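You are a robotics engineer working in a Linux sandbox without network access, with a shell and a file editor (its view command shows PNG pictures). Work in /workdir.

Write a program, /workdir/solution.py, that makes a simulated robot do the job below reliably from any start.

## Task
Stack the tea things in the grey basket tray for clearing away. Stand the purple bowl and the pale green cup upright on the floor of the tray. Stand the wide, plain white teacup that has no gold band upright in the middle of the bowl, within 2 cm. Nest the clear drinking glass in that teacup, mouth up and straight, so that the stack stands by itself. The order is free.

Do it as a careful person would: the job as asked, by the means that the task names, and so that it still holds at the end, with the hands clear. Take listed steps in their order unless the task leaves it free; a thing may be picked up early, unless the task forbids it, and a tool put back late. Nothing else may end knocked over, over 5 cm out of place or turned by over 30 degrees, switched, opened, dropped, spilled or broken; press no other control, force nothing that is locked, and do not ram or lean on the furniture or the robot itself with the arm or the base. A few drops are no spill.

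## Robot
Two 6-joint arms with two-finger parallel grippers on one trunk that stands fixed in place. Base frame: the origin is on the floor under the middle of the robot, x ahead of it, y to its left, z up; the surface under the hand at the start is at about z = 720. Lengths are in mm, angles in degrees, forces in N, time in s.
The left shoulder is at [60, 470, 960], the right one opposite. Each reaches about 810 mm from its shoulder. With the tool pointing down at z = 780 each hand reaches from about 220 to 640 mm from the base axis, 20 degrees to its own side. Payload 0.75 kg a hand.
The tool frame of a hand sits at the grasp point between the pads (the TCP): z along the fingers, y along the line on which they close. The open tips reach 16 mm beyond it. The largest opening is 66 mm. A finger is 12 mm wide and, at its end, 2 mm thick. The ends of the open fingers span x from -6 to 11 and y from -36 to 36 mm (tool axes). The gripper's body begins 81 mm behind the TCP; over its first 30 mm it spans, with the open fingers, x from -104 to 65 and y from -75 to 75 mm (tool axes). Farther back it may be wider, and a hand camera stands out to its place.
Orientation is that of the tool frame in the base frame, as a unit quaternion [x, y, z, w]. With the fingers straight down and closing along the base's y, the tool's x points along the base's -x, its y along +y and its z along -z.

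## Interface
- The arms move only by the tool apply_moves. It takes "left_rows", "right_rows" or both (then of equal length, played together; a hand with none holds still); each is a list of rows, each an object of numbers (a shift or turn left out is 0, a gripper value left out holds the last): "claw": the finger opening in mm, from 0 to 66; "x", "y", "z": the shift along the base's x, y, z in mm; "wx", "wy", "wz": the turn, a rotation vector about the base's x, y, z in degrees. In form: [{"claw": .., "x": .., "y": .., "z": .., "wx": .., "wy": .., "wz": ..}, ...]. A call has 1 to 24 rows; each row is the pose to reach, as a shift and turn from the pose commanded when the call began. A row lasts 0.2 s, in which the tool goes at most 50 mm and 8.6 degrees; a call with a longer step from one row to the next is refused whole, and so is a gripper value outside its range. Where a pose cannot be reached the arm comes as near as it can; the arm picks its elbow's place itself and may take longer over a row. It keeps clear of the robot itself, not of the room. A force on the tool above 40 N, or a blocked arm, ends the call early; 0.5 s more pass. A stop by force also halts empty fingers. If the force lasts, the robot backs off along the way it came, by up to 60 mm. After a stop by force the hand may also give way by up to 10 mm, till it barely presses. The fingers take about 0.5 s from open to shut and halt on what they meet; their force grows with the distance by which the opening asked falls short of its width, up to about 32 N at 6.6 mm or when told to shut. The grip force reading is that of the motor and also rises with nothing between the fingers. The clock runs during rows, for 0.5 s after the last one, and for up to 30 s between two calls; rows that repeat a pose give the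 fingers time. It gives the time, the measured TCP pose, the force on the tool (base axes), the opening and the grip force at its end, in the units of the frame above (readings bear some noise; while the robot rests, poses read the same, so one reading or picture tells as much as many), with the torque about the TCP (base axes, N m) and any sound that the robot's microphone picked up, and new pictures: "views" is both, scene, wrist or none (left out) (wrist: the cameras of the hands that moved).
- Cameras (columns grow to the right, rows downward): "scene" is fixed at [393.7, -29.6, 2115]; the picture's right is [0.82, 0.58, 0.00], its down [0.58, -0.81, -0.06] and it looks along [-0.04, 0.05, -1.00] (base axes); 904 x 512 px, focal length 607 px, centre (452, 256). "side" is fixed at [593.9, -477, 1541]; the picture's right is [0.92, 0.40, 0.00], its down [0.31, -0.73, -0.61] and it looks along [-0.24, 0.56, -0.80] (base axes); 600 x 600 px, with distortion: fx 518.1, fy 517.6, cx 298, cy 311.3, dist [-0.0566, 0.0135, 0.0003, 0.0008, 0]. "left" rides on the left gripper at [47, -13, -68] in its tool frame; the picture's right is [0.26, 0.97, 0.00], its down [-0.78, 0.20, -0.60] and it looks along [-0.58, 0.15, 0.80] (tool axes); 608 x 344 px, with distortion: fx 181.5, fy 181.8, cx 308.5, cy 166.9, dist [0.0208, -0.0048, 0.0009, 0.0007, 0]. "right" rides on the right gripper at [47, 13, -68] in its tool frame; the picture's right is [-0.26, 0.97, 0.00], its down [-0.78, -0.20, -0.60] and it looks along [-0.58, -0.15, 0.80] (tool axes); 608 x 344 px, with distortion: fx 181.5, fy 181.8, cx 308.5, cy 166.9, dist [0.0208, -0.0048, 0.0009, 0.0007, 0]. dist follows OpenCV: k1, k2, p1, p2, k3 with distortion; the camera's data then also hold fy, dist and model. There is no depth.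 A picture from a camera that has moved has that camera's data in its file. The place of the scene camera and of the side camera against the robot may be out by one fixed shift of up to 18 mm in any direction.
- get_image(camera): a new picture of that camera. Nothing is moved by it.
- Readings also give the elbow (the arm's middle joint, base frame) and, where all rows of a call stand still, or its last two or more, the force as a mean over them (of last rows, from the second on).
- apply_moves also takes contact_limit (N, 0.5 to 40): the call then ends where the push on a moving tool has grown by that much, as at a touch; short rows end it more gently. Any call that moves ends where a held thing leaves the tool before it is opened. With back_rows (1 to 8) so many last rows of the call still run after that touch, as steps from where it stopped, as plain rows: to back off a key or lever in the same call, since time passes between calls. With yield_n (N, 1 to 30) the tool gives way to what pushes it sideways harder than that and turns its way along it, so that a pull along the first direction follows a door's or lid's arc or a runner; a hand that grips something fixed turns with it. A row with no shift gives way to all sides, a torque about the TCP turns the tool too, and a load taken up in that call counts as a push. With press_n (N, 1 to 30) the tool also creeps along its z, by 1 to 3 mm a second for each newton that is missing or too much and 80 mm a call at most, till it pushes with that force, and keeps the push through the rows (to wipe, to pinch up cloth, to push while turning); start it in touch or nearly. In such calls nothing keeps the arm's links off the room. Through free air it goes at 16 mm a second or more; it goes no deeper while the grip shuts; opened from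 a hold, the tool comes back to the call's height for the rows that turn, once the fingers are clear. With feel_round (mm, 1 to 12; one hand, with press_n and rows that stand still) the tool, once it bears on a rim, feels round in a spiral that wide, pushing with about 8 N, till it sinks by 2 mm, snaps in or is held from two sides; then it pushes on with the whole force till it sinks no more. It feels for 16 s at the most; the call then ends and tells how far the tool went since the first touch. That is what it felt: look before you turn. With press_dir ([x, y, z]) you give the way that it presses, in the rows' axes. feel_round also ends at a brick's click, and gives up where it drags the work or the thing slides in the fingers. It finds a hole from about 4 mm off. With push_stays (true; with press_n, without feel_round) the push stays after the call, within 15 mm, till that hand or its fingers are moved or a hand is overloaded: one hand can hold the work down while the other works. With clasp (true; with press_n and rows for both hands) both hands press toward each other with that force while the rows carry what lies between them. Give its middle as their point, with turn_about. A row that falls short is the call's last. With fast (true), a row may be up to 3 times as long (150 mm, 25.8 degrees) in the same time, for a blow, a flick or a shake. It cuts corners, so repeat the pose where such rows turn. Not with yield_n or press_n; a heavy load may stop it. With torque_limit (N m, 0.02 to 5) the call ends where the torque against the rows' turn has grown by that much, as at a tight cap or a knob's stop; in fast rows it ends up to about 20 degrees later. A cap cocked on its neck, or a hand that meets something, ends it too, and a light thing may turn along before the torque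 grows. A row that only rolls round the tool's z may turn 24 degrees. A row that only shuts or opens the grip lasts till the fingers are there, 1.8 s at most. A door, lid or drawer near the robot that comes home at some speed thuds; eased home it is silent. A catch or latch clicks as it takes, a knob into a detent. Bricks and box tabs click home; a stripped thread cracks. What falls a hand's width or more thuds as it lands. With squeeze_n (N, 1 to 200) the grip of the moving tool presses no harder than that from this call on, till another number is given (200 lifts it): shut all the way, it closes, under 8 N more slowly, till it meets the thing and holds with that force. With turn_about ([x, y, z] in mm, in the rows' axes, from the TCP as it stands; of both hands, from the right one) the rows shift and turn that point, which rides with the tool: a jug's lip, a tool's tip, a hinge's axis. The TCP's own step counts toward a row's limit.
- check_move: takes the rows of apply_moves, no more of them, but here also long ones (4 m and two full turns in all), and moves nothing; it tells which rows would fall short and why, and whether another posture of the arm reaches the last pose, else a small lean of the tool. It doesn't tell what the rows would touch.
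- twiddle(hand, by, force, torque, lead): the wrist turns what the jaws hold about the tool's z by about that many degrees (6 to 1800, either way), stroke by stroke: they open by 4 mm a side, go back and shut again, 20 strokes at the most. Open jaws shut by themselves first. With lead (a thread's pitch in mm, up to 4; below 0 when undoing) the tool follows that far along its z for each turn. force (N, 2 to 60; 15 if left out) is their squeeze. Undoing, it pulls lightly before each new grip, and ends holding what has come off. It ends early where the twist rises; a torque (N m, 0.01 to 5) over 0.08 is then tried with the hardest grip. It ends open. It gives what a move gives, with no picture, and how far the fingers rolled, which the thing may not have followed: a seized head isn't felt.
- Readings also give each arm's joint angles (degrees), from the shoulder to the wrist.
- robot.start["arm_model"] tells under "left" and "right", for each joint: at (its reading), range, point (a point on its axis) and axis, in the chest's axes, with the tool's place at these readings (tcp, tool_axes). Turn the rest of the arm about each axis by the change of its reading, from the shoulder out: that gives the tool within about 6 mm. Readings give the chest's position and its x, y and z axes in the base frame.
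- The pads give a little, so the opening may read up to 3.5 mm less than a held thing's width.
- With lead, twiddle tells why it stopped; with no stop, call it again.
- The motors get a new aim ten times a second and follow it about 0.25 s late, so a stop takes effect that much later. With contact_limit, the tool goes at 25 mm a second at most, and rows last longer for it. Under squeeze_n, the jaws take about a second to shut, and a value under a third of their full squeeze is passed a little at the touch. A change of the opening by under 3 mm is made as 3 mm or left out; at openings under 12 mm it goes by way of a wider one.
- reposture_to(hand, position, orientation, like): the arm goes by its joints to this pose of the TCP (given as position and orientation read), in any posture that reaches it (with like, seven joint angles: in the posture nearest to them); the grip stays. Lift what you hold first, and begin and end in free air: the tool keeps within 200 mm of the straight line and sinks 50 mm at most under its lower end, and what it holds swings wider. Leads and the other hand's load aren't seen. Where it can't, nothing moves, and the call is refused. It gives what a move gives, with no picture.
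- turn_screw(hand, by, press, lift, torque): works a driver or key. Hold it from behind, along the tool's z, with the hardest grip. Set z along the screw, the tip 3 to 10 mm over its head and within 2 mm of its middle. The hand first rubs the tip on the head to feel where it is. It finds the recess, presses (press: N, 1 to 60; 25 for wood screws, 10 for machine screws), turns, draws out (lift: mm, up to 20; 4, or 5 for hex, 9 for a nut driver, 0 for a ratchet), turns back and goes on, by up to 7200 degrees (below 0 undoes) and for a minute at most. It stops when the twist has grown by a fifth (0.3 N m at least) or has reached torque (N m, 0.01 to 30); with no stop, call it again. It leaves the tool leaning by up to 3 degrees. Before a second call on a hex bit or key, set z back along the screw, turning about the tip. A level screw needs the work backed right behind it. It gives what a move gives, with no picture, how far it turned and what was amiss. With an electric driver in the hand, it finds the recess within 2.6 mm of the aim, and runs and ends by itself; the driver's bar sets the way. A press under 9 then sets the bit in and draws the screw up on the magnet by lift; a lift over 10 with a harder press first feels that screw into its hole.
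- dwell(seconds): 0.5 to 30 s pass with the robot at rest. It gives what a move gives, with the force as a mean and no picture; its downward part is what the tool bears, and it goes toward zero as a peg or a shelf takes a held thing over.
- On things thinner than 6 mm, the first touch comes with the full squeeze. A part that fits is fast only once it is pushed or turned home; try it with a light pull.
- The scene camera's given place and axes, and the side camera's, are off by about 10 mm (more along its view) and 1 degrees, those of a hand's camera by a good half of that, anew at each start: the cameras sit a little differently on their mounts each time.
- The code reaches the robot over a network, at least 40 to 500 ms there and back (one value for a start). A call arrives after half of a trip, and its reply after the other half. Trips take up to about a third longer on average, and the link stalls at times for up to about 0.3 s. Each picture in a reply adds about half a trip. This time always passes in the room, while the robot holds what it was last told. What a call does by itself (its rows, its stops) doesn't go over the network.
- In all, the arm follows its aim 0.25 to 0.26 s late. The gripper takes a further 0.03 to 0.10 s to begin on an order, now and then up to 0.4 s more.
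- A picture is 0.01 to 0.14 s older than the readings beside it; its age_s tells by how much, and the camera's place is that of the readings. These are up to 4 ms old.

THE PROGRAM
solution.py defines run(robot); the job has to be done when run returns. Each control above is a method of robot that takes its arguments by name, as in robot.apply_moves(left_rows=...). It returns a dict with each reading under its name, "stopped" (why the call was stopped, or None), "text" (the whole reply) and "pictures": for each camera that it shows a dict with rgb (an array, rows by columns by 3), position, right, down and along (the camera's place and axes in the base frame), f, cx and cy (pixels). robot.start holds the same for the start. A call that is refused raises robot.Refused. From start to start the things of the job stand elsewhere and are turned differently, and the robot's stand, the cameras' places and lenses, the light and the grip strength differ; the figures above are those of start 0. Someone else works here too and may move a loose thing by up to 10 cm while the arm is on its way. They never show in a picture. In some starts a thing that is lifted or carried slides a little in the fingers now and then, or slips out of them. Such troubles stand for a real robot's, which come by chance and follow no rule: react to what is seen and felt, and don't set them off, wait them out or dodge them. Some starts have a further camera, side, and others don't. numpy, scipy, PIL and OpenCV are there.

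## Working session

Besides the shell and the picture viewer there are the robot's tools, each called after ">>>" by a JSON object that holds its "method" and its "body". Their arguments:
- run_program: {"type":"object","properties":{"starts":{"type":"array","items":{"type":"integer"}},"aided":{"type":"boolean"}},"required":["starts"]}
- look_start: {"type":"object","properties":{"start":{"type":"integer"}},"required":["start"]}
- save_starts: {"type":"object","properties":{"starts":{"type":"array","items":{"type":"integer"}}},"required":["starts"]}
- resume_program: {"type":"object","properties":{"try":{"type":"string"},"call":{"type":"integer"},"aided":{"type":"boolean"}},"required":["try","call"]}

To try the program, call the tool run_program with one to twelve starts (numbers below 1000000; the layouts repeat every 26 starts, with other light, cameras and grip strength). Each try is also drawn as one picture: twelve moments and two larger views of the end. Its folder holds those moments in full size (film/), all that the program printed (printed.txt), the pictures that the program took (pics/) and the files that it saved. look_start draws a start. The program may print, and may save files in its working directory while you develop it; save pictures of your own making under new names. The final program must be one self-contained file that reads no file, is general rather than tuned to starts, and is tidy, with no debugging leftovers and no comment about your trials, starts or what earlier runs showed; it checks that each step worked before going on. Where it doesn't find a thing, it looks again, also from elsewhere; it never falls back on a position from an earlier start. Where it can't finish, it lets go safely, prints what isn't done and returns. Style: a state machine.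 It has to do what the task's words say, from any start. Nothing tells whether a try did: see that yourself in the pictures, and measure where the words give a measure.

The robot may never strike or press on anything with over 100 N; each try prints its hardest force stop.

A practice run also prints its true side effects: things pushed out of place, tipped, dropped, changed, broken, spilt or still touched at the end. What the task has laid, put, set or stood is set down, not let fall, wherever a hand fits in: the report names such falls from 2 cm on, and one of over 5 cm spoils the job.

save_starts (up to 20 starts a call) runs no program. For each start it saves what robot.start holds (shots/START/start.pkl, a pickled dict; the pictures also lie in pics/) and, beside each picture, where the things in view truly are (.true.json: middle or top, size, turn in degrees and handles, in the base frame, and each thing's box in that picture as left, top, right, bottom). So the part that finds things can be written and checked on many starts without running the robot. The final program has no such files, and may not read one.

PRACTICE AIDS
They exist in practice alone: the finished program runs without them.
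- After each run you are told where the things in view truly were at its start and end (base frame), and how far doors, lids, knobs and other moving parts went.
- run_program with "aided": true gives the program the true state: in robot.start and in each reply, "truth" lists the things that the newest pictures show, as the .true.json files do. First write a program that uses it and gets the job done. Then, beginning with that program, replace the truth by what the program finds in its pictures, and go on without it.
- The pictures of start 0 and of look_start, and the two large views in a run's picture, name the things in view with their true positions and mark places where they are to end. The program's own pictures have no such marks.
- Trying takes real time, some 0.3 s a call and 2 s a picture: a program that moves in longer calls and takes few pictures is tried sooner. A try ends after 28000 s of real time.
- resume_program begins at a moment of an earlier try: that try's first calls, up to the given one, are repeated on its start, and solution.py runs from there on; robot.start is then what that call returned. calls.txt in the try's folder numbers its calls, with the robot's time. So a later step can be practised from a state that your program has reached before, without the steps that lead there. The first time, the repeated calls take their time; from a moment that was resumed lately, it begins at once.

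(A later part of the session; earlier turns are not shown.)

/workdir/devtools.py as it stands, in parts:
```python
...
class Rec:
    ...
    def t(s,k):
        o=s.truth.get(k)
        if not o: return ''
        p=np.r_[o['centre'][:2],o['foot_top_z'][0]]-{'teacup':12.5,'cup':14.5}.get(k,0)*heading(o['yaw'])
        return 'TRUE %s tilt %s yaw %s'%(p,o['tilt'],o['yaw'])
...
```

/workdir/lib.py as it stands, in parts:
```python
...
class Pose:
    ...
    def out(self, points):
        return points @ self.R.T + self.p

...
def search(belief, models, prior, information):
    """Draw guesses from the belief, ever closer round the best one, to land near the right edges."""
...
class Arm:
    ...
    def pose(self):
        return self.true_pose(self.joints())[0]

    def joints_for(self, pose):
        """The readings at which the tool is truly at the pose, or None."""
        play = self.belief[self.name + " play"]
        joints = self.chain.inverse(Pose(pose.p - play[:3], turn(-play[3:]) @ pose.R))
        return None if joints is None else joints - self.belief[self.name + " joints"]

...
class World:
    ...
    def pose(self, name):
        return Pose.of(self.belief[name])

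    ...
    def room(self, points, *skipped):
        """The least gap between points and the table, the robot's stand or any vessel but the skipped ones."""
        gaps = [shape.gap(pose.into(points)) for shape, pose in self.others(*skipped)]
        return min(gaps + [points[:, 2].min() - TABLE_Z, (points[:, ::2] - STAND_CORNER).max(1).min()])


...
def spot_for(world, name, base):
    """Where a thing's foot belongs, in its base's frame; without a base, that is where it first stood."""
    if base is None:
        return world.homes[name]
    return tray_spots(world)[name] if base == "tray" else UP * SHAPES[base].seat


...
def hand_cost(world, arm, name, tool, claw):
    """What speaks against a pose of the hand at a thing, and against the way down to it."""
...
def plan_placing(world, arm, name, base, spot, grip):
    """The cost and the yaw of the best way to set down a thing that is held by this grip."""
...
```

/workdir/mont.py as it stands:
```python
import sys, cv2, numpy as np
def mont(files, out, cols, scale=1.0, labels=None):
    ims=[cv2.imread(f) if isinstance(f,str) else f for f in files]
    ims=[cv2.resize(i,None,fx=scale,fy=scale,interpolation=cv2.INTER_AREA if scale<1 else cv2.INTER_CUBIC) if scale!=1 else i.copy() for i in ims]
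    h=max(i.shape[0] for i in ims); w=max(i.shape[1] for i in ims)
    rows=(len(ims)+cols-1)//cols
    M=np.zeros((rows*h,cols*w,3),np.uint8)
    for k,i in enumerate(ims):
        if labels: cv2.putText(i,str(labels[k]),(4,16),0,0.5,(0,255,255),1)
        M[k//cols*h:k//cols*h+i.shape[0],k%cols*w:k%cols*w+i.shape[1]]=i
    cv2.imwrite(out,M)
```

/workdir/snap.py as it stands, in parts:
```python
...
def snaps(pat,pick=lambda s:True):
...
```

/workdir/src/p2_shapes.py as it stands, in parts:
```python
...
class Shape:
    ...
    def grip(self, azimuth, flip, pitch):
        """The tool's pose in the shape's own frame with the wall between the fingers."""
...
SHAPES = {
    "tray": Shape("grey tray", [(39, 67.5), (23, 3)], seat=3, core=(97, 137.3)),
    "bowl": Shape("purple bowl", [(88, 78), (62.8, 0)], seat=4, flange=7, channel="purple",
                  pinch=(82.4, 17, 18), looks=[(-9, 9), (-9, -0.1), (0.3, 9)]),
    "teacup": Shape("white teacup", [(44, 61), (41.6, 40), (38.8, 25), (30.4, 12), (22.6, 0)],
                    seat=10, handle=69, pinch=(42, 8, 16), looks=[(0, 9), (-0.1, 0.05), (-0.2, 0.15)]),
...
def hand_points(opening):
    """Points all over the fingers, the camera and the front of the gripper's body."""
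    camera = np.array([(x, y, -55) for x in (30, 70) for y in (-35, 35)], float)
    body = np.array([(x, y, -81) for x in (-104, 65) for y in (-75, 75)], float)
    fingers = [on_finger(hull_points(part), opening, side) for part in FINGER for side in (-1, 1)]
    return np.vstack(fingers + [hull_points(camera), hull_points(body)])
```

```bash
cd /workdir && python3 st.py 017 | cut -c1-200; python3 sl.py 017 3; grep -n "" runs/017_start52/trace.txt | sed -n '105,330p' | cut -c1-190
```

```text
##### 017_start3 calls 153  rms [1.2 1.3 1.4] z -4..5 elb 51.0 F 28 pitch ['0', '0', '0', '-0']
   carry 104  held teacup [-1.9  0.1 -0.7 -1.2  3.2 -0.9] [ 316.     4.7  823.8    3.7   -1.1 -121. ] TRUE [316.9   1.  817. ] tilt 5 yaw -118.0
   carry 136  held glass [ 1.4  4.6 -0.9  1.3 -1.6 -2. ] [319.9  -1.3 820.4  -0.6  -2.8 -46.9] TRUE [315.  -4. 819.] tilt 1 yaw -132.0
   lower 139  held glass [-1.2 -5.1  0.8 -2.8  0.9  0.7] [313.   -6.8 807.2  -1.7   2.7 -44.4] TRUE [315.  -7. 805.] tilt 2 yaw -130.0
##### 017_start38 calls 171  rms [1.2 0.9 1.6] z -8..3 elb 42.0 F 33 pitch ['0', '-0', '0', '18']
    61 !! TROUBLE approach the pale green cup is not where it was
   carry 145  held glass [ -5.2 -13.5   0.4  -6.3   3.1   2.4] [374.2 -25.3 822.4   2.6   5.9 -87.5] TRUE [373. -27. 816.] tilt 9 yaw -171.0
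   145 !! TROUBLE carry the white teacup is not where it was
   regroup 146  held glass [-0.4 -5.9  0.3 -3.2  0.4  0.3] [368.4 -25.2 823.3   2.8   9.1 -87.2] TRUE [373. -27. 816.] tilt 9 yaw -171.0
   regroup 149  held glass [ 3.4  6.9  0.7  2.1 -2.2 -2.8] [ 325.3 -281.2  824.4    2.    -1.5   -3.2] TRUE [ 318. -286.  824.] tilt 0 yaw -84.0
   lower 157  held glass [-1.9 -7.   0.1 -3.7  1.   0.6] [377.3 -32.7 804.1  -0.2   4.3 -74.5] TRUE [377. -31. 801.] tilt 5 yaw -157.0
   lower 160  held glass [ 0.8  2.7  0.4  1.4 -0.3 -0.2] [389.2 -31.5 771.5   0.1  -1.5 -75.2] TRUE [382. -30. 771.] tilt 0 yaw -158.0
##### 017_start52 calls 242  rms [1.2 0.8 5.6] z -57..4 elb 47.0 F 30 pitch ['-0', '18', '0', '18']
    61 !! TROUBLE approach the pale green cup is not where it was
    83   move right [ 376.8 -320.3  905.2] v 14 err [  4.4   1.8 -56.6  -2.    2.3  -0.2] F [-0.8  0.3  0. ] w 0.0 elb 106 j6 20 STOP stopped in row 7 (right hand): the held thing left the tool; the c
    83 !! TROUBLE carry the right arm was stopped: stopped in row 7 (right hand): the held thing left the tool; the commanded pose is now the measured one
    98 !! TROUBLE approach the pale green cup is not where it was
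   114 !! TROUBLE approach the pale green cup is not where it was
   124  locate cup 4 False [ 372.1 -327.5  720.2    0.     0.  -100. ] TRUE [ 372.3 -323.7  717. ] tilt 6 yaw -99.0
   130 !! TROUBLE approach the pale green cup is not where it was
   140  locate cup 4 False [ 335.1  -15.   726.5   -0.     0.  -172. ] TRUE [ 372.3 -323.7  717. ] tilt 6 yaw -99.0
   143  locate cup 1 False [ 335.1  -15.   726.5   -0.     0.  -172. ] TRUE [ 372.3 -323.7  717. ] tilt 6 yaw -99.0
   152 !! TROUBLE approach the pale green cup is not where it was
   162  locate cup 4 False [ 371.9 -327.5  720.    -0.    -0.  -100. ] TRUE [ 372.3 -323.7  717. ] tilt 6 yaw -99.0
   165  locate cup 1 False [ 371.9 -327.5  720.    -0.    -0.  -100. ] TRUE [ 372.3 -323.7  717. ] tilt 6 yaw -99.0
   174 !! TROUBLE approach the pale green cup is not where it was
   carry 228  held glass [-3.8  0.3 -1.5  0.4  3.2  1.1] [387.8 -19.9 820.4  -3.2  -0.9 121. ] TRUE [389. -18. 819.] tilt 3 yaw 21.0
   242  locate cup 3 False [ 383.1 -346.3  732.   -19.4  -10.4 -104. ] TRUE [ 369.  -320.6  720. ] tilt 0 yaw -98.0
##### 017_start56 calls 147  rms [1.2 1.1 1.4] z -6..3 elb 35.0 F 32 pitch ['0', '-0', '0', '18']
   lower 135  held glass [-2.4 -5.1  0.4 -2.7  1.3  0.7] [355.5 -54.9 806.7   0.5   2.8 -74.5] TRUE [353. -53. 802.] tilt 4 yaw -160.0
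##### 017_start59 calls 147  rms [1.5 1.3 1.7] z -3..5 elb 37.0 F 33 pitch ['0', '0', '0', '18']
   carry 131  held glass [ 1.  -3.   2.  -2.1 -0.2 -1. ] [397.4 -23.6 823.    1.7  -0.8 134. ] TRUE [398. -32. 816.] tilt 9 yaw 42.0
   lower 133  held glass [-16.5  -3.1   0.9  -2.2   9.3  -1.5] [414.  -37.  807.9  -4.7  -8.  133.5] TRUE [402. -34. 802.] tilt 9 yaw 43.0
   lower 135  held glass [-6.3  3.2  0.8  0.9  3.5 -0.3] [400.4 -36.7 772.4  -3.6  -1.9 134.4] TRUE [394. -32. 771.] tilt 1 yaw 44.0
   lower 137  held glass [ 5.7 -0.7 -0.  -0.1 -3.4  0.1] [394.5 -21.6 750.3   2.5   2.5 135.3] TRUE [394. -25. 748.] tilt 3 yaw 44.0
##### 017_start60 calls 164  rms [1.2 0.8 1.5] z -5..4 elb 46.0 F 31 pitch ['0', '0', '0', '0']
    32 !! TROUBLE approach the purple bowl is not where it was
   carry  88  held cup [-0.9 -3.4 -7.9 -4.5  1.8  0.5] [478.1 -66.7 812.7  -4.4  -1.5  45.7] TRUE [474.6 -62.1 809. ] tilt 4 yaw 44.0
/017_start3 teacup 0/2/2.7 1/2/2.7 2/1/2.7 2/3/2.5 2/5/2.3 2/3/2.3 2/1/2.3 2/2/2.3 2/1/2.3 2/2/2.3
017_start38 glass 0/4/4.8 1/3/4.5 1/6/4.5 2/6/4.5 3/9/3.8
017_start52 bowl 0/1/2.2 0/1/2.2 1/0/2.2 3/1/2.2 6/0/2.2 6/0/2.2 5/0/2.2 5/0/2.2
017_start52 cup 0/6/4.8 1/7/4.5 73/6/0.0
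017_start52 glass 0/9/3.8 2/9/3.5 4/1/3.5 5/3/3.2 4/3/3.2 5/0/3.2 4/0/3.2 5/0/3.2
017_start56 glass 0/4/5.4 1/4/5.4 1/4/5.3 7/3/5.2 8/4/5.2 7/4/5.2 7/2/5.2 7/1/5.2
017_start59 bowl 0/1/3.6 0/2/3.6 1/0/3.6 2/0/3.6 2/1/3.6 1/0/3.6 1/0/3.6 3/1/3.6
017_start59 teacup 0/0/3.9 11/1/3.9 14/2/3.6 14/1/3.4 14/1/3.4 14/1/3.2 14/1/3.2
017_start59 glass 0/6/5.2 -0/6/5.1 2/10/5.1 2/10/5.1 0/9/5.1 1/9/5.1 3/1/4.9 2/3/4.9 2/0/4.9
017_start60 cup 0/0/2.8 -0/0/2.8 -2/1/2.8 -0/3/2.5 8/4/2.5 8/1/2.5 8/1/2.5 8/1/2.5
105: 55   move left [ 270.  450. 1040.] v 30 err [-1.4  0.6 -1.7  0.7  0.2  0.2] F [ 0.3 -1.3 -8.5] w 32.3 elb 121 j6 4 
106: 56   fit#39 scene tray 149/1.00 bowl 71/1.00 teacup 32/1.00 cup 30/0.90 glass 78/0.71
107: 57   fit#40 side tray 173/0.97 bowl 68/1.00 teacup 37/0.95 cup 41/0.98 glass 108/0.62
108: 57 == approach cup cpu 10
109: 58   move right [ 436.3 -259.1  895. ] v 30 err [ 3.  -0.5  0.5  0.4  0.1 -0.2] F [-11.5  -7.5   0.5] w 28.2 elb 93 j6 28 
110: 59   fit#41 right tray 33/1.00 bowl 17/0.88 cup 56/0.93 glass 0/0.00
111: 59  at cup [ 434.1 -289.5  720.2    0.    -0.   -88. ] TRUE [ 435.  -289.5  720. ] tilt 0 yaw -90.0
112: 60   move right [ 435.4 -256.9  836.7] v 20 err [-1.5  0.2 -1.2 -0.  -0.2 -0. ] F [ 0.5 -0.5  4.8] w 28.2 elb 99 j6 29 
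113: 61   fit#42 right tray 35/1.00 bowl 10/0.50 cup 62/0.00 glass 0/0.00
114: 61   fit#43 right tray 35/1.00 bowl 10/0.50 glass 0/0.00
115: 61 !! TROUBLE approach the pale green cup is not where it was
116: 61 == recover cup cpu 11
117: 62   move right [ 434.  -255.3  881.7] v 8 err [ 1.3  0.8  0.6 -0.2 -0.   0.1] F [ 0.5  0.2 -8.4] w 28.2 elb 95 j6 29 
118: 62 == retrace cup cpu 12
119: 63   move right [ 440.4 -291.7  922.2] v 30 err [ 0.6 -0.2  0.   0.  -0.2  0. ] F [-14.7  -4.9  -1.4] w 51.8 elb 85 j6 38 
120: 64   fit#44 right tray 34/1.00 bowl 0/0.00 teacup 0/0.00 glass 97/0.63
121: 66   move right [ 427.8 -350.6  936.4] v 30 err [ 0.3  0.3  2.7  0.1  0.2 -0.1] F [14.1  5.1 -1.6] w 51.8 elb 104 j6 -56 
122: 67   fit#45 right tray 76/0.88 bowl 8/1.00 teacup 15/0.60 glass 185/0.69
123: 67 == choose cup cpu 12
124: 68   move right [ 270. -450. 1040.] v 30 err [-0.1  0.8 -1.  -0.3 -0.1  0. ] F [10.   2.3  2.8] w 51.8 elb 121 j6 6 
125: 69   fit#46 scene tray 149/1.00 bowl 71/1.00 teacup 32/1.00 glass 78/0.69
126: 70   fit#47 side tray 174/0.97 bowl 70/1.00 teacup 37/0.95 glass 108/0.63
127: 70   fit#48 right cup 50/0.92 cup 52/0.81 cup 24/0.96 cup 43/0.93
128: 70   guess cup [ 380. -350.  720.    0.    0.    0.] -> 0.88 [ 380.1 -348.9  720.2    0.    -0.    -0. ]
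129: 70  locate cup 4 True [ 380.1 -348.9  720.2    0.    -0.   -92. ] TRUE [ 381.  -347.5  720. ] tilt 0 yaw -90.0
130: 70 == approach cup cpu 12
131: 71   move right [ 379.6 -317.4  895. ] v 30 err [ 0.9 -0.5  0.3  0.2 -0.3  0.1] F [-12.   -6.1   0.5] w 28.2 elb 101 j6 22 
132: 72   fit#49 right tray 37/0.97 bowl 32/0.41 cup 39/0.87 glass 128/0.73
133: 72   fit#50 right tray 37/0.97 cup 39/0.87 glass 128/0.73
134: 72  at cup [ 379.4 -348.3  720.2   -0.    -0.   -92. ] TRUE [ 381.  -347.5  720. ] tilt 0 yaw -90.0
135: 73   move right [ 399.  -316.4  838.8] v 20 err [-0.4 -0.6 -0.6  0.1  0.1 -0.2] F [-12.8  -3.5   3.1] w 28.2 elb 99 j6 21 
136: 74   fit#51 right tray 37/1.00 bowl 0/0.00 cup 58/0.86 glass 129/0.75
137: 74  at cup [ 379.6 -348.6  720.3   -0.    -0.   -92. ] TRUE [ 381.  -347.5  720. ] tilt 0 yaw -90.0
138: 75   move right [ 390.8 -316.9  813.2] v 20 err [-1.3  0.4  0.1 -0.2  0.1  0. ] F [ 1.9 -0.2  5.7] w 28.2 elb 102 j6 20 
139: 76   fit#52 right tray 38/1.00 bowl 0/0.00 cup 64/0.95 glass 142/0.74
140: 76  at cup [ 379.7 -348.4  720.4   -0.    -0.   -92. ] TRUE [ 381.  -347.5  720. ] tilt 0 yaw -90.0
141: 76  grip right [-31.5  -1.6  56.8] pitch 18
142: 76 == take cup cpu 14
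143: 77   move right [ 379.2 -316.9  777.2] v 8 err [ 0.8 -0.6 -0.3 -0.3 -0.   0.1] F [ 2.5 -0.1  5. ] w 28.2 elb 105 j6 20 
144: 78   fit#53 right tray 34/0.97 bowl 0/0.00 cup 87/0.92 glass 78/0.54
145: 78  at cup [ 379.7 -348.7  720.4    0.     0.   -92. ] TRUE [ 381.  -347.5  720. ] tilt 0 yaw -90.0
146: 79  w 4.8 TRUE [ 374.3 -346.7  718. ] tilt 6 yaw -99.0
147: 79 == lift cup cpu 15
148: 80   move right [ 378.8 -316.9  800.7] v 7 err [ 0.4  0.7 -1.2 -0.1  0.3  0.3] F [  0.8   0.7 -11.2] w 4.5 elb 105 j6 20 
149: 81   fit#54 right tray 53/1.00 bowl 0/0.00 glass 125/0.57
150: 81   fit#55 right cup 63/0.97
151: 81  held cup [ 1.9 -8.2  3.5 -4.1 -3.4 -3.6] [ 373.3 -350.4  747.3   -3.6    4.7  -95.3] TRUE [ 375.3 -346.7  741. ] tilt 7 yaw -99.0
152: 81 == carry cup cpu 15
153: 83   move right [ 376.8 -320.3  905.2] v 14 err [  4.4   1.8 -56.6  -2.    2.3  -0.2] F [-0.8  0.3  0. ] w 0.0 elb 106 j6 20 STOP stopped in row 7 (right hand): the held thing left the 
154: 83 !! TROUBLE carry the right arm was stopped: stopped in row 7 (right hand): the held thing left the tool; the commanded pose is now the measured one
155: 83 == recover cup cpu 15
156: 84   move right [ 393.7 -319.2  891.7] v 8 err [ -4.4  -1.5 -10.   -0.8   1.4   0. ] F [-0.3  0.4 -8. ] w 0.0 elb 101 j6 21 
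157: 84 == retrace cup cpu 15
158: 85   move right [ 379.2 -353.   922.2] v 30 err [-0.4 -0.1 -0.5 -0.1 -0.2  0.1] F [10.6  3.8 -4.2] w 51.8 elb 107 j6 36 
159: 86   fit#56 right tray 37/1.00 bowl 0/0.00 teacup 0/0.00 glass 103/0.62
160: 88   move right [ 399.1 -396.5  936.4] v 30 err [ 0.3  0.1  0.4 -0.  -0.   0.1] F [13.7  3.3  0.3] w 51.8 elb 113 j6 -58 
161: 89   fit#57 right tray 52/0.73 bowl 6/1.00 teacup 9/0.56 glass 101/0.56
162: 89 == choose cup cpu 15
163: 90   move right [ 270. -450. 1040.] v 30 err [ 0.2  0.4  0.8 -0.1 -0.2 -0. ] F [ 2.9  0.2 -7.6] w 51.8 elb 120 j6 6 
164: 91   fit#58 scene tray 149/1.00 bowl 71/1.00 teacup 32/1.00 glass 78/0.71
165: 92   fit#59 side tray 174/0.97 bowl 70/1.00 teacup 37/0.95 glass 108/0.61
166: 92   fit#60 right cup 38/0.87 cup 31/0.52 cup 20/0.80 cup 37/0.73
167: 92   guess cup [ 377.5 -325.   720.     0.     0.     0. ] -> 0.71 [ 373.3 -325.6  720.1    0.    -0.     0. ]
168: 92   fit#61 right cup 12/0.00 cup 17/0.00 cup 0/0.00 cup 0/0.00
169: 92   guess cup [ 467.5 -562.5  720.     0.     0.     0. ] -> 0.00 [ 467.5 -562.5  720.     0.    -0.     0. ]
170: 92   fit#62 right cup 46/0.39 cup 29/0.24 cup 25/0.68 cup 38/0.26
171: 92   guess cup [ 354.4 -298.1  750.9   74.5   43.    -0. ] -> 0.31 [ 351.2 -298.7  755.9   74.6   47.7    0. ]
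172: 92   fit#63 right cup 38/0.24 cup 56/0.48 cup 21/0.33 cup 0/0.00
173: 92   guess cup [ 488.3 -433.4  742.5   50.2   29.    -0. ] -> -1.12 [ 495.5 -433.5  739.4   53.6   20.4   -0. ]
174: 92   fit#64 right cup 39/0.26 cup 58/0.45 cup 20/0.55 cup 0/0.00
175: 92   guess cup [ 522.2 -489.4  742.5  -50.2  -29.    -0. ] -> -1.10 [ 524.7 -495.9  740.7  -62.4  -30.6   -0. ]
176: 92   fit#65 right cup 40/0.28 cup 55/0.40 cup 20/0.55 cup 0/0.00
177: 92   guess cup [ 499.6 -431.2  742.5   56.    15.    -0. ] -> -1.12 [ 496.3 -431.2  738.9   49.3   15.     0. ]
178: 92   fit#66 right cup 52/0.23 cup 34/0.09 cup 27/0.52 cup 33/0.42
179: 92   guess cup [ 388.7 -347.9  742.5  -41.   -41.     0. ] -> 0.29 [ 388.1 -348.1  746.3  -40.3  -36.5    0. ]
180: 92  locate cup 4 True [ 373.3 -325.6  720.1    0.    -0.  -100. ] TRUE [ 372.3 -323.7  717. ] tilt 6 yaw -99.0
181: 92 == approach cup cpu 18
182: 93   move right [ 377.2 -294.3  895. ] v 30 err [ 0.4  0.8 -0.2  0.3  0.1  0.1] F [-13.   -5.8  -1. ] w 27.8 elb 100 j6 31 
183: 94   fit#67 right tray 37/0.97 bowl 25/0.56 cup 27/0.78 glass 159/0.82
184: 94  at cup [ 373.6 -326.3  720.2    0.     0.  -100. ] TRUE [ 372.3 -323.7  717. ] tilt 6 yaw -99.0
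185: 95   move right [ 397.5 -297.4  838.7] v 20 err [ 0.2 -1.9 -0.8 -0.1 -0.3  0.2] F [-11.4  -3.5   4.4] w 27.8 elb 99 j6 29 
186: 96   fit#68 right tray 37/1.00 bowl 11/0.00 cup 45/0.56 glass 145/0.77
187: 96   fit#69 right tray 37/1.00 cup 45/0.56 glass 145/0.77
188: 96  at cup [ 372.  -327.8  720.1    0.    -0.  -100. ] TRUE [ 372.3 -323.7  717. ] tilt 6 yaw -99.0
189: 97   move right [ 387.5 -297.9  813.1] v 20 err [-1.4  0.3 -0.  -0.2  0.2 -0.2] F [2.2 0.6 5. ] w 27.8 elb 102 j6 28 
190: 98   fit#70 right tray 39/1.00 bowl 0/0.00 cup 47/0.40 glass 168/0.71
191: 98   fit#71 right tray 39/1.00 bowl 0/0.00 glass 169/0.72
192: 98 !! TROUBLE approach the pale green cup is not where it was
193: 98 == recover cup cpu 20
194: 99   move right [ 400.2 -299.4  855.3] v 8 err [ 0.7  0.6 -0.9  0.2  0.3  0.1] F [ 0.1  1.6 -8.2] w 27.8 elb 97 j6 29 
195: 99 == retrace cup cpu 20
196:100   move right [ 400.9 -298.8  885. ] v 20 err [-0.1  0.2 -0.5  0.   0.1 -0.1] F [ 1.1  0.9 -8.4] w 27.8 elb 95 j6 30 
197:101   move right [ 378.1 -330.1  922.2] v 30 err [ 0.  -1.   0.5 -0.4 -0.  -0. ] F [14.6  5.9 -1.5] w 51.8 elb 104 j6 36 
198:102   fit#72 right tray 35/1.00 bowl 6/0.17 teacup 0/0.00 glass 109/0.70
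199:102   fit#73 right tray 36/1.00 teacup 0/0.00 glass 108/0.69
200:104   move right [ 400.7 -372.2  936.4] v 30 err [-0.3  0.1  0.6  0.3 -0.   0.1] F [14.8  3.5  0.5] w 51.8 elb 112 j6 -58 
201:105   fit#74 right tray 60/0.78 bowl 12/1.00 teacup 15/0.60 glass 118/0.68
202:105 == choose cup cpu 21
203:106   move right [ 270. -450. 1040.] v 30 err [ 0.5  0.6  0.6 -0.2 -0.  -0. ] F [ 3.2  2.2 -7.9] w 51.8 elb 120 j6 6 
204:107   fit#75 scene tray 149/1.00 bowl 71/1.00 teacup 32/1.00 glass 78/0.73
205:108   fit#76 side tray 174/0.97 bowl 70/1.00 teacup 37/0.95 glass 108/0.61
206:108   fit#77 right cup 39/0.95 cup 40/0.47 cup 20/0.85 cup 37/0.73
207:108   guess cup [ 377.5 -325.   720.     0.     0.     0. ] -> 0.62 [ 373.4 -325.6  720.2    0.    -0.     0. ]
208:108   fit#78 right cup 10/0.00 cup 13/0.00 cup 0/0.00 cup 0/0.00
209:108   guess cup [ 445.  -512.5  720.     0.     0.     0. ] -> 0.00 [ 445.1 -512.3  720.    -0.     0.    -0. ]
210:108   fit#79 right cup 39/0.95 cup 41/0.51 cup 22/0.86 cup 37/0.68
211:108   guess cup [ 372.  -327.7  720.1    0.    -0.  -100. ] -> 0.62 [ 372.7 -325.7  720.3    0.     0.  -100. ]
212:108   fit#80 right cup 44/0.32 cup 40/0.15 cup 25/0.68 cup 38/0.29
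213:108   guess cup [ 353.2 -299.4  750.9   74.5   43.    -0. ] -> 0.32 [ 348.7 -298.8  760.1   69.4   50.1    0. ]
214:108   fit#81 right cup 38/0.34 cup 65/0.40 cup 20/0.45 cup 0/0.00
215:108   guess cup [ 498.4 -432.6  742.5   56.    15.    -0. ] -> -1.08 [ 496.1 -434.1  735.2   46.7   16.3   -0. ]
216:108   fit#82 right cup 38/0.26 cup 65/0.43 cup 21/0.48 cup 0/0.00
217:108   guess cup [ 493.1 -434.7  742.5   50.2   29.    -0. ] -> -1.11 [ 496.  -433.8  736.    47.2   16.6    0. ]
218:108   fit#83 right cup 43/0.44 cup 50/0.28 cup 24/0.62 cup 43/0.30
219:108   guess cup [ 406.4 -314.8  750.9   43.   -74.5   -0. ] -> 0.37 [ 398.1 -306.8  757.7   48.8  -64.2    0. ]
220:108   fit#84 right cup 47/0.17 cup 43/0.23 cup 28/0.79 cup 37/0.30
221:108   guess cup [ 389.  -358.7  742.5  -50.2  -29.    -0. ] -> 0.32 [ 383.4 -350.4  743.1  -38.4  -21.8   -0. ]
222:108  locate cup 4 True [ 373.4 -325.6  720.2    0.    -0.  -100. ] TRUE [ 372.3 -323.7  717. ] tilt 6 yaw -99.0
223:108 == approach cup cpu 24
224:109   move right [ 377.3 -294.3  895. ] v 30 err [ 0.1 -0.3 -0.6  0.   0.1  0.1] F [-12.9  -6.6   0.3] w 27.8 elb 100 j6 31 
225:110   fit#85 right tray 38/1.00 bowl 25/0.32 cup 28/0.79 glass 158/0.79
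226:110   fit#86 right tray 38/1.00 cup 28/0.75 glass 158/0.78
227:110  at cup [ 373.6 -325.9  720.2    0.     0.  -100. ] TRUE [ 372.3 -323.7  717. ] tilt 6 yaw -99.0
228:111   move right [ 397.5 -297.1  838.8] v 20 err [ 1.2 -0.1 -0.2 -0.1  0.  -0.1] F [-11.8  -4.4   2.4] w 27.8 elb 98 j6 29 
229:112   fit#87 right tray 39/1.00 bowl 12/0.00 cup 47/0.55 glass 149/0.77
230:112   fit#88 right tray 39/1.00 cup 47/0.55 glass 149/0.78
231:112  at cup [ 372.  -327.5  720.2    0.     0.  -100. ] TRUE [ 372.3 -323.7  717. ] tilt 6 yaw -99.0
232:113   move right [ 387.5 -297.7  813.1] v 20 err [-1.8  0.4 -0.5 -0.1 -0.1  0.1] F [2.7 1.  4.8] w 27.8 elb 102 j6 28 
233:114   fit#89 right tray 38/1.00 bowl 0/0.00 cup 47/0.47 glass 168/0.70
234:114   fit#90 right tray 38/1.00 bowl 0/0.00 glass 169/0.70
235:114 !! TROUBLE approach the pale green cup is not where it was
236:114 == recover cup cpu 27
237:115   move right [ 399.5 -298.9  855.1] v 8 err [ 0.6 -0.2 -1.7  0.2  0.2 -0.1] F [ 0.6  0.3 -9.2] w 27.8 elb 97 j6 28 
238:115 == retrace cup cpu 27
239:116   move right [ 400.1 -299.1  885. ] v 20 err [ 0.7  0.3  1.1 -0.  -0.  -0.1] F [ 0.3  1.4 -8.7] w 27.8 elb 95 j6 29 
240:117   move right [ 378.1 -329.8  922.2] v 30 err [-0.4  0.1 -0.5 -0.   0.   0. ] F [14.4  5.6 -1.7] w 51.8 elb 104 j6 36 
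241:118   fit#91 right tray 35/1.00 bowl 8/0.12 teacup 0/0.00 glass 110/0.68
242:118   fit#92 right tray 36/1.00 teacup 0/0.00 glass 111/0.66
243:120   move right [ 400.7 -371.9  936.4] v 30 err [-0.8  0.6  1.4  0.1  0.1 -0.2] F [14.1  3.7 -1. ] w 51.8 elb 112 j6 -57 
244:121   fit#93 right tray 59/0.78 bowl 13/0.77 teacup 15/0.60 glass 119/0.68
245:121 == choose cup cpu 27
246:122   move right [ 270. -450. 1040.] v 30 err [ 1.1  0.1  0.3 -0.2 -0.3 -0. ] F [ 3.8  1.9 -7.4] w 51.8 elb 120 j6 6 
247:123   fit#94 scene tray 149/1.00 bowl 71/1.00 teacup 32/1.00 glass 78/0.72
248:124   fit#95 side tray 174/0.97 bowl 70/1.00 teacup 37/0.95 glass 108/0.60
249:124   fit#96 right cup 38/0.92 cup 39/0.56 cup 20/0.90 cup 37/0.70
250:124   guess cup [ 377.5 -325.   720.     0.     0.     0. ] -> 0.54 [ 373.6 -325.7  720.2    0.    -0.     0. ]
251:124   fit#97 right cup 10/0.00 cup 16/0.00 cup 0/0.00 cup 0/0.00
252:124   guess cup [ 445. -510.  720.    0.    0.    0.] -> 0.00 [ 444.9 -510.2  720.     0.    -0.    -0. ]
253:124   fit#98 right cup 38/0.92 cup 42/0.62 cup 22/0.91 cup 37/0.68
254:124   guess cup [ 372.1 -327.5  720.2    0.     0.  -100. ] -> 0.54 [ 373.  -325.8  720.3    0.     0.  -100. ]
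255:124   fit#99 right cup 44/0.30 cup 39/0.13 cup 24/0.62 cup 39/0.28
256:124   guess cup [ 353.2 -299.1  750.9   74.5   43.    -0. ] -> 0.26 [ 351.6 -299.5  756.2   70.5   46.2   -0. ]
257:124   fit#100 right cup 38/0.29 cup 66/0.47 cup 21/0.57 cup 0/0.00
258:124   guess cup [ 498.4 -432.3  742.5   56.    15.    -0. ] -> -1.06 [ 497.5 -433.9  734.9   47.8   16.4   -0. ]
259:124   fit#101 right cup 39/0.36 cup 66/0.39 cup 19/0.58 cup 0/0.00
260:124   guess cup [ 493.1 -434.5  742.5   50.2   29.    -0. ] -> -1.06 [ 494.7 -434.5  735.3   44.4   18.3    0. ]
261:124   fit#102 right cup 43/0.53 cup 50/0.30 cup 23/0.48 cup 40/0.30
262:124   guess cup [ 383.7 -366.6  742.5  -56.   -15.    -0. ] -> 0.38 [ 381.  -355.4  738.9  -29.4   -7.4    0. ]
263:124   fit#103 right cup 44/0.41 cup 50/0.28 cup 22/0.64 cup 43/0.23
264:124   guess cup [ 406.4 -314.6  750.9   43.   -74.5   -0. ] -> 0.35 [ 398.2 -307.5  760.4   48.3  -65.2    0. ]
265:124  locate cup 4 False [ 372.1 -327.5  720.2    0.     0.  -100. ] TRUE [ 372.3 -323.7  717. ] tilt 6 yaw -99.0
266:124 == seek cup cpu 30
267:125   move left [ 400.4  259.8 1002.2] v 30 err [ 0.5 -0.8 -7.   0.8  1.2  0.1] F [-15.5  10.7  -6.4] w 52.2 elb 76 j6 -2 
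268:126   fit#104 left tray 87/0.93 bowl 16/1.00 teacup 37/1.00 glass 0/0.00
269:127   move left [ 270.  450. 1040.] v 30 err [ 0.6  0.2  1.5 -0.   0.2 -0.2] F [11.4 -2.7  4.2] w 52.2 elb 120 j6 3 
270:127   fit#105 left cup 8/1.00
271:127   guess cup [335.  -15.  726.5   0.    0.    0. ] -> 0.73 [335.1 -15.  726.5  -0.    0.   -0. ]
272:127   fit#106 left cup 13/0.31
273:127   guess cup [577.5 317.5 720.    0.    0.    0. ] -> 0.25 [577.6 318.6 720.   -0.    0.   -0. ]
274:127   fit#107 left cup 19/0.00
275:127   guess cup [200.  137.5 720.    0.    0.    0. ] -> 0.00 [200.  137.5 720.    0.    0.    0. ]
276:127   guess cup [ 372.1 -327.5  720.2    0.     0.  -100. ] -> -0.20 [ 372.1 -327.5  720.2    0.     0.  -100. ]
277:127   guess cup [ 234.1 -443.6  742.5   58.     0.     0. ] -> 0.00 [ 234.1 -443.6  742.5   58.     0.     0. ]
278:127   guess cup [ 228.4 -444.3  742.5   56.    15.    -0. ] -> 0.00 [ 228.4 -444.3  742.5   56.    15.    -0. ]
279:127   guess cup [ 223.1 -446.5  742.5   50.2   29.    -0. ] -> 0.00 [ 223.1 -446.5  742.5   50.2   29.     0. ]
280:127   guess cup [ 218.6 -450.   742.5   41.    41.     0. ] -> 0.00 [ 218.6 -450.   742.5   41.    41.    -0. ]
281:127   guess cup [ 215.1 -454.5  742.5   29.    50.2   -0. ] -> 0.00 [ 215.1 -454.5  742.5   29.    50.2    0. ]
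282:127  locate cup 1 True [ 335.1  -15.   726.5   -0.     0.  -172. ] TRUE [ 372.3 -323.7  717. ] tilt 6 yaw -99.0
283:127 == approach cup cpu 31
284:129   move right [365.1 -24.6 895. ] v 30 err [-0.  -0.9 -0.1 -0.3  0.1  0.2] F [-11.5 -18.6  -0.4] w 27.8 elb 57 j6 -13 
285:130   fit#108 right tray 127/0.98 bowl 101/1.00 teacup 37/0.78 cup 52/0.15 glass 0/0.00
286:130   fit#109 right tray 127/0.98 bowl 101/1.00 teacup 37/0.78 glass 0/0.00
287:130 !! TROUBLE approach the pale green cup is not where it was
288:130 == recover cup cpu 32
289:131   move right [364.9 -25.7 940.8] v 8 err [ 0.2  2.1  0.6  0.3 -0.1  0.1] F [ 1.1  0.9 -6.9] w 27.8 elb 50 j6 -13 
290:131 == retrace cup cpu 32
291:132   move right [320.7 -47.7 922.2] v 30 err [ 1.  -1.9 -1.6 -0.3  0.3 -0.1] F [12.  18.5 -2.5] w 51.8 elb 58 j6 40 
292:133   fit#110 right tray 146/1.00 bowl 88/1.00 teacup 0/0.00 glass 170/0.54
293:135   move right [352.8 -86.8 936.4] v 30 err [-0.8  0.4  2.2  0.   0.2  0.1] F [12.2 16.9  0. ] w 51.8 elb 79 j6 -54 
294:136   fit#111 right tray 116/0.96 bowl 93/1.00 teacup 0/0.00 glass 0/0.00
295:136 == choose cup cpu 32
296:138   move right [ 270. -450. 1040.] v 30 err [ 1.5 -0.6  1.9 -0.1 -0.6 -0.1] F [ 2.8  2.1 -7.1] w 51.8 elb 120 j6 6 
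297:139   fit#112 scene tray 149/1.00 bowl 71/1.00 teacup 32/1.00 glass 78/0.72
298:140   fit#113 side tray 174/0.97 bowl 70/1.00 teacup 37/0.95 glass 108/0.59
299:140   fit#114 scene cup 13/0.08 cup 0/0.00
300:140   guess cup [ 562.5 -510.   720.     0.     0.     0. ] -> 0.06 [ 562.  -510.4  720.     0.    -0.     0. ]
301:140   fit#115 right cup 28/0.93 cup 0/0.00 cup 20/0.60 cup 37/0.73
302:140   guess cup [ 375.  -327.5  720.     0.     0.     0. ] -> 0.54 [ 371.7 -324.9  720.1   -0.     0.    -0. ]
303:140   fit#116 right cup 27/0.11 cup 36/0.19 cup 25/0.24 cup 30/0.13
304:140   guess cup [ 335.1  -15.   726.5   -0.     0.  -172. ] -> -8.00 [ 334.6  -15.7  726.5    0.     0.  -172. ]
305:140   fit#117 right cup 33/0.30 cup 43/0.14 cup 24/0.29 cup 26/0.35
306:140   guess cup [347.7 -80.1 750.9  83.1 -22.3  -0. ] -> -0.29 [345.  -82.3 753.6  79.3 -18.6  -0. ]
307:140   fit#118 right cup 25/0.00 cup 5/0.80 cup 19/0.00 cup 9/0.44
308:140   guess cup [293.1 108.9 742.5  58.    0.    0. ] -> -2.17 [294.3 109.5 742.5  56.5   3.4  -0. ]
309:140   fit#119 right cup 32/0.25 cup 41/0.10 cup 24/0.50 cup 26/0.23
310:140   guess cup [347.1 -79.3 750.9  86.    0.    0. ] -> -0.26 [341.2 -80.8 751.7  82.1  -4.2   0. ]
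311:140   fit#120 right cup 19/0.05 cup 7/0.86 cup 18/0.00 cup 9/0.44
312:140   guess cup [304.7 108.1 742.5  56.  -15.    0. ] -> -2.29 [306.7 110.5 741.9  56.6 -11.5   0. ]
313:140   fit#121 right cup 19/0.11 cup 6/0.83 cup 16/0.00 cup 7/0.57
314:140   guess cup [316.  105.9 742.5  50.2 -29.   -0. ] -> -2.04 [319.8 108.4 740.6  50.8 -25.5   0. ]
315:140  locate cup 4 False [ 335.1  -15.   726.5   -0.     0.  -172. ] TRUE [ 372.3 -323.7  717. ] tilt 6 yaw -99.0
316:140 == seek cup cpu 35
317:141   move left [ 400.4  259.8 1002.2] v 30 err [ 2.7 -0.6 -1.1  0.1  0.1  0.4] F [-16.2  11.4  -6.4] w 52.2 elb 76 j6 -2 
318:142   fit#122 left tray 85/0.92 bowl 19/1.00 teacup 35/1.00 glass 0/0.00
319:143   move left [ 270.  450. 1040.] v 30 err [-1.6  0.   1.5  0.1  0.1 -0.4] F [11.9 -2.2  5.8] w 52.2 elb 121 j6 3 
320:143   fit#123 left cup 13/0.23
321:143   guess cup [352.5  12.5 726.5   0.    0.    0. ] -> 0.19 [351.8  12.6 726.5  -0.   -0.    0. ]
322:143   fit#124 left cup 14/0.36
323:143   guess cup [580.  317.5 720.    0.    0.    0. ] -> 0.29 [580.1 318.7 720.   -0.    0.   -0. ]
324:143   fit#125 left cup 20/0.00
325:143   guess cup [217.5 167.5 720.    0.    0.    0. ] -> 0.00 [217.4 167.6 720.   -0.   -0.   -0. ]
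326:143   fit#126 left cup 9/0.78
327:143   guess cup [ 335.1  -15.   726.5   -0.     0.  -172. ] -> 0.48 [ 334.4  -15.6  726.5    0.     0.  -172. ]
328:143   fit#127 left cup 36/0.28
329:143   guess cup [287.1  70.7 750.9  86.    0.    0. ] -> -4.73 [284.2  71.  750.8  87.2  -4.4   0. ]
330:143   fit#128 left cup 14/0.50
```

```bash
cd /workdir && grep -n "def grip" -A12 old/src_014/p2_shapes.py; grep -n "pinch=" old/src_014/p2_shapes.py; cat > gr.py <<'EOF'
"""in-hand tilt and yaw change right after the grip and after the lift, by pitch"""
import sys,glob,re
for pre in sys.argv[1:]:
  rows=[]
  for d in sorted(glob.glob('/workdir/runs/%s*'%pre)):
    T=open(d+'/trace.txt').read().split('\n'); name=None; pitch=None
    for k,l in enumerate(T):
        if '==' in l: st,name=l.split()[2:4]
        if ' grip ' in l and 'pitch' in l: pitch=int(l.split()[-1])
        if st=='take' and ' at ' in l: y0=float(l.split()[-1]) if 'TRUE' in l else None
        if st=='take' and re.match(r'\s*\d+  w ',l) and 'TRUE' in l and y0 is not None:
            w=l.split()[2]; t=l.split()[-3]; dy=(float(l.split()[-1])-y0+180)%360-180
            ts=[]
            for m in T[k:]:
                if '== set_down' in m or '== recover' in m: break
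                if ' held ' in m and 'TRUE' in m: ts.append(m.split()[-3])
            rows.append((name,pitch,'w%s t%s y%.0f (%s)'%(w,t,dy,','.join(ts[:2]))))
  for key in sorted({r[:2] for r in rows}): print(pre,key,' '.join(r[2] for r in rows if r[:2]==key)[:400])
EOF
python3 gr.py 014 015 016 017
```

```text
52:    def grip(self, azimuth, flip, pitch):
53-        """The tool's pose in the shape's own frame with the wall between the fingers."""
54-        radius, depth, lean = self.pinch
55-        spoke = heading(azimuth)
56-        axes = turn(np.cross(UP, spoke) * lean) @ turn(UP * (azimuth - 90 * flip)) @ DOWN @ turn([0, pitch, 0])
57-        return Pose(spoke * radius + UP * (self.height - depth) - axes[:, 0] * FINGER_MIDDLE, axes)
58-
59-
60-SHAPES = {
61-    "tray": Shape("grey tray", [(39, 67.5), (23, 3)], seat=3, core=(97, 137.3)),
62-    "bowl": Shape("purple bowl", [(88, 78), (62.8, 0)], seat=4, flange=7, channel="purple",
63-                  pinch=(79, 11, 17), looks=[(-9, 9), (-9, -0.1), (0.3, 9)]),
64-    "teacup": Shape("white teacup", [(44, 61), (41.6, 40), (38.8, 25), (30.4, 12), (22.6, 0)],
16:                 pinch=None, looks=None):
63:                  pinch=(79, 11, 17), looks=[(-9, 9), (-9, -0.1), (0.3, 9)]),
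65:                    seat=10, handle=69, pinch=(41, 5, 5), looks=[(0, 9), (-0.1, 0.05), (-0.2, 0.15)]),
67:                 pinch=(31.5, 6, 1), looks=[(-0.2, 9), (0.05, 0.2), (-0.35, 0)]),
69:                   pinch=(33, 9, 5), looks=[(-0.8, 0.4), (-0.15, 0.15), (-0.3, 0.3)]),
014 ('bowl', 0) w3.1 t0 y0 (1,1) w2.7 t0 y-5 (2,1) w2.7 t0 y3 (1,1) w3.1 t1 y4 (1,0) w2.9 t0 y0 (1,0) w3.3 t0 y6 (2,1) w2.7 t0 y-5 (1,1) w3.1 t0 y5 (2,1) w3.9 t1 y0 (0,0) w2.9 t1 y5 (1,0) w3.1 t0 y-2 (2,1) w2.5 t0 y-3 (0,2)
014 ('cup', 0) w2.8 t0 y0 (1,0) w2.6 t0 y-1 (1,0) w3.2 t0 y-3 (0,0) w3.4 t0 y0 (2,0) w3.1 t0 y0 (0,1) w3.9 t0 y1 (2,1) w3.9 t0 y-2 (1,1) w3.1 t0 y1 (2,2)
014 ('cup', 18) w3.7 t3 y-3 (3,2) w4.0 t2 y-4 (2,2) w4.3 t1 y-2 (1,3) w4.1 t3 y-6 (3,3)
014 ('glass', 0) w3.7 t0 y0 (0,2) w4.2 t1 y-2 (0,1) w2.6 t1 y-1 (1,0) w3.1 t1 y4 (1,2) w2.9 t0 y0 (1,1) w4.1 t1 y-3 (0,1) w2.4 t0 y-2 (1,3) w3.6 t0 y1 (0,1) w3.6 t1 y0 (1,2)
014 ('glass', 18) w5.0 t1 y2 (1,1) w5.2 t1 y1 (1,2) w4.3 t1 y2 (2,1)
014 ('teacup', 0) w2.8 t1 y4 (2,1) w2.7 t1 y4 (2,1) w2.7 t0 y1 (3,2) w2.4 t0 y4 (2,2) w4.1 t0 y0 (3,2) w3.3 t0 y2 (2,6) w2.5 t1 y5 (2,1) w3.2 t0 y2 (1,1) w2.8 t0 y1 (2,1) w3.4 t0 y1 (2,1) w2.7 t1 y5 (2,1) w2.8 t0 y1 (1,2)
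015 ('bowl', 0) w3.8 t0 y-3 (1,1) w2.9 t0 y0 (1,1) w3.8 t0 y-3 (1,1) w2.7 t0 y3 (1,1) w3.0 t0 y4 (2,1) w3.1 t0 y0 (3,1) w3.1 t0 y-5 (1,3) w4.2 t1 y2 (1,1) w2.8 t0 y2 (1,1) w3.0 t0 y4 (1,1) w3.3 t0 y-3 (3,1)
015 ('cup', 0) w4.2 t0 y-1 (2,2) w3.5 t0 y0 (2,0) w2.9 t0 y-1 (0,0) w3.3 t0 y-1 (0,1) w2.7 t0 y0 (1,1) w2.8 t0 y-1 (2,0) w4.0 t0 y0 (2,1)
015 ('cup', 18) w4.6 t1 y-1 (2,2) w4.2 t1 y-1 (1,3) w4.5 t1 y-2 (1,5) w4.0 t2 y-4 (1,7)
015 ('glass', 0) w2.7 t1 y8 (1,2) w3.1 t1 y5 (1,2) w3.4 t0 y1 (1,3) w3.4 t0 y3 (0,1) w2.9 t1 y-1 (1,1) w3.6 t0 y1 (1,1) w2.6 t1 y-1 (1,3) w3.8 t1 y-3 (1,1)
015 ('glass', 18) w5.1 t1 y-1 (1,1) w5.4 t1 y0 (1,1) w5.1 t1 y-2 (1)
015 ('teacup', 0) w3.2 t0 y4 (2,2) w3.8 t1 y0 (3,6) w2.4 t0 y2 (3,2) w2.5 t0 y2 (3,2) w2.5 t1 y3 (2,4) w3.1 t1 y1 (2,2) w2.3 t0 y1 (2,2) w3.5 t0 y1 (2,2) w3.1 t1 y4 (2) w2.6 t1 y4 (2,4) w2.5 t1 y3 (2,4)
016 ('bowl', 0) w2.1 t0 y5 (1,1) w3.2 t1 y-3 (1,1) w2.2 t1 y0 (1,0) w2.2 t1 y0 (1,0) w3.8 t1 y0 (1,1) w2.2 t1 y2 (1,0)
016 ('cup', 0) w3.8 t0 y1 (1,1) w2.9 t0 y-3 (0,0) w4.2 t0 y0 (1,1) w3.5 t0 y3 (1,2) w3.0 t1 y-2 (1,2) w3.1 t0 y-3 (1,1)
017 ('bowl', 0) w2.1 t0 y5 (1,1) w3.2 t1 y-3 (1,1) w2.2 t1 y0 (1,0) w2.2 t1 y0 (1,1) w3.6 t1 y-3 (2,1) w3.1 t1 y-4 (1,1)
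017 ('cup', 0) w3.4 t0 y-1 (0,1) w3.5 t1 y-7 (0,1) w3.2 t0 y-7 (0,2) w4.2 t0 y0 (1,1) w2.8 t0 y-3 (0,4)
017 ('cup', 18) w4.8 t6 y-9 (7)
017 ('glass', 0) w4.0 t1 y4 (1,1) w3.7 t1 y2 (1,2)
017 ('glass', 18) w4.8 t4 y8 (3,9) w3.8 t9 y-15 (9,3) w5.4 t4 y6 (4,3) w5.2 t6 y-6 (6,9)
017 ('teacup', 0) w2.7 t2 y-1 (2,5) w3.8 t1 y2 (1,1) w3.5 t1 y-4 (1,1) w4.0 t0 y2 (1,2) w3.9 t0 y0 (1,1) w2.8 t1 y1 (1,1)
```

```bash
cd /workdir && cat > g2.py <<'EOF'
from snap import *
import sys
for s,w,v in snaps('017_start38',lambda s:s['state']=='approach' and s['name']=='glass'): break
name='glass'; shape=SHAPES[name]; pose=w.pose(name); arm=w.arms['right']; base='teacup'
spot=spot_for(w,name,base)
print(pose.p, arm.chain.range)
for pitch in (0,9,18):
    for flip in (-1,1):
      for az in range(0,360,30):
        g=shape.grip(az,flip,pitch); t=pose@g
        hc=hand_cost(w,arm,name,t,30)
        if hc<9: print(pitch,flip,az,'%.1f'%hc,arm.joints_for(t),'room %.0f'%w.room(t.out(hand_points(30)),name),'place %.1f'%plan_placing(w,arm,name,base,spot,g)[0])
EOF
python3 g2.py
```

```text
[323.2 -290.8 719.7] [[-175.0 175.0]
 [-104.0  70.0]
 [  2.0 178.0]
 [-175.0 175.0]
 [-105.0 126.0]
 [-175.0 175.0]]
0 -1 0 3.8 [ 30.4  19.2 117.6   3.4  48.1 -63.9] room 20 place 0.8
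0 -1 30 3.0 [ 34.2  20.0 116.2   0.8  49.2 -88.2] room 20 place 1.0
0 -1 60 4.2 [ 38.0  19.3 117.4  -2.0  48.4 -112.5] room 20 place 1.3
0 -1 90 8.1 [ 41.2  17.2 121.0  -4.5  45.7 -137.5] room 20 place 1.5
0 -1 330 7.3 [ 27.3  17.0 121.4   5.8  45.1 -38.8] room 20 place 0.5
0 1 0 4.9 [ 29.7  18.8 118.2   3.5  47.8 115.3] room 20 place 1.3
0 1 30 3.0 [ 33.4  19.9 116.2   0.8  49.2  91.0] room 20 place 1.1
0 1 60 3.4 [ 37.3  19.5 116.9  -1.9  48.6  66.7] room 20 place 0.8
0 1 90 6.0 [ 40.6  17.7 120.1  -4.4  46.1  41.9] room 20 place 0.6
9 -1 0 1.5 [ 34.1  21.1 114.0  -5.8  54.7 -54.4] room 20 place 1.0
9 -1 30 2.4 [ 38.6  20.3 115.4 -10.4  51.5 -76.6] room 20 place 1.2
9 -1 60 6.0 [ 42.3  17.9 119.6 -13.9  45.8 -99.9] room 20 place 1.4
9 -1 300 5.6 [ 26.1  17.6 120.2   5.3  52.6  -9.8] room 20 place 0.5
9 -1 330 2.3 [ 29.7  20.1 115.7  -0.5  55.1 -32.2] room 20 place 0.8
9 1 0 7.7 [ 25.6  17.0 121.2  15.3  43.8 102.7] room 20 place 1.5
9 1 30 3.0 [ 29.0  19.8 116.3  12.3  50.1  78.9] room 20 place 1.2
9 1 60 1.5 [ 33.3  21.0 114.1   8.0  54.1  56.5] room 20 place 1.0
9 1 90 1.8 [ 37.8  20.6 114.9   2.9  55.3  34.4] room 20 place 0.8
9 1 120 4.3 [ 41.7  18.4 118.7  -2.8  53.6  12.1] room 20 place 0.6
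18 -1 0 0.4 [ 37.6  23.8 110.1 -12.8  62.2 -47.3] room 20 place 1.0
18 -1 30 1.7 [ 42.9  21.5 114.3 -20.2  55.3 -66.4] room 20 place 1.2
18 -1 60 8.1 [ 46.8  17.4 121.6 -26.7  45.3 -85.9] room 20 place 1.4
18 -1 270 5.6 [ 22.3  18.0 120.5  13.2  58.3  11.0] room 20 place 0.4
18 -1 300 1.2 [ 26.4  21.9 113.6   3.9  63.8  -8.6] room 20 place 0.6
18 -1 330 0.3 [ 31.8  24.0 109.8  -4.8  65.2 -28.0] room 20 place 0.8
18 1 30 2.8 [ 24.5  20.5 116.1  22.9  52.8  67.7] room 20 place 1.3
18 1 60 0.5 [ 29.5  23.4 110.9  15.8  60.7  48.6] room 20 place 1.1
18 1 90 0.3 [ 35.2  24.2 109.5   7.9  64.8  29.4] room 20 place 0.9
18 1 120 0.7 [ 40.8  22.7 112.1  -0.6  64.6  10.0] room 20 place 0.7
18 1 150 3.8 [ 45.4  19.3 118.3  -9.7  60.2  -9.6] room 20 place 0.5
```

```bash
cd /workdir && cat runs/01[2-7]*/trace.txt | grep " move " | grep -v " v 4 " | python3 -c "
import sys,re
import numpy as np
rows=[]
for l in sys.stdin:
    e=float(re.search(r'elb (\S+)',l).group(1)); p=[float(x) for x in re.search(r'\[(.*?)\]',l).group(1).split()]; err=[float(x) for x in re.search(r'err \[(.*?)\]',l).group(1).split()]
    if p[2]<1000: rows.append([e]+p+err)
r=np.array(rows)
for lo in range(30,135,5):
    m=(r[:,0]>=lo)&(r[:,0]<lo+5)
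    if m.any(): print(lo,m.sum(),np.sqrt((r[m,4:]**2).mean(0)).round(1),'zmin',r[m,3].min())
"; grep -rn "105" old/*/p5_arm.py old/*.py 2>/dev/null | head -5; ls old
```

```text
30 1 [0.4 1.2 1.3 0.1 0.1 0.4] zmin 885.0
35 16 [0.9 1.3 2.8 0.8 0.5 0.2] zmin 874.9
40 35 [1.3 1.3 2.  0.7 0.8 0.3] zmin 874.9
45 129 [1.4 1.3 5.1 0.7 0.8 0.3] zmin 856.1
50 186 [1.3 1.2 4.6 0.5 0.4 0.3] zmin 796.1
55 278 [1.3 1.2 3.2 0.3 0.3 0.2] zmin 776.2
60 391 [1.2 1.3 2.6 0.3 0.3 0.2] zmin 776.2
65 262 [1.4 1.1 1.9 0.2 0.2 0.2] zmin 784.9
70 187 [1.3 1.2 2.6 0.3 0.3 0.2] zmin 776.0
75 111 [1.9 1.6 3.6 0.3 0.4 0.3] zmin 776.1
80 163 [1.4 1.3 2.9 0.3 0.3 0.2] zmin 765.3
85 154 [1.4 1.2 2.  0.4 0.3 0.2] zmin 765.3
90 137 [1.3 1.3 2.  0.2 0.3 0.3] zmin 771.7
95 170 [1.5 1.3 2.  0.2 0.4 0.2] zmin 771.7
100 320 [1.5 1.3 3.1 0.4 0.4 0.2] zmin 771.9
105 177 [1.1 1.  4.6 0.3 0.3 0.2] zmin 777.2
110 24 [1.  0.9 1.2 0.2 0.2 0.2] zmin 783.8
115 4 [1.3 0.7 3.  0.3 0.4 0.2] zmin 818.2
old/src012/p5_arm.py:55:        return (max(0, 60 - joints[2], 2 * (joints[2] - 105)) / 10) ** 2 + (joints[5] / 130) ** 4
old/src_014/p5_arm.py:62:        return (max(0, 60 - joints[2], 2 * (joints[2] - 105)) / 10) ** 2 + (joints[5] / 130) ** 4
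old/sol012.py:656:        return (max(0, 60 - joints[2], 2 * (joints[2] - 105)) / 10) ** 2 + (joints[5] / 130) ** 4
sol012.py
src012
src_014
src_v0
```

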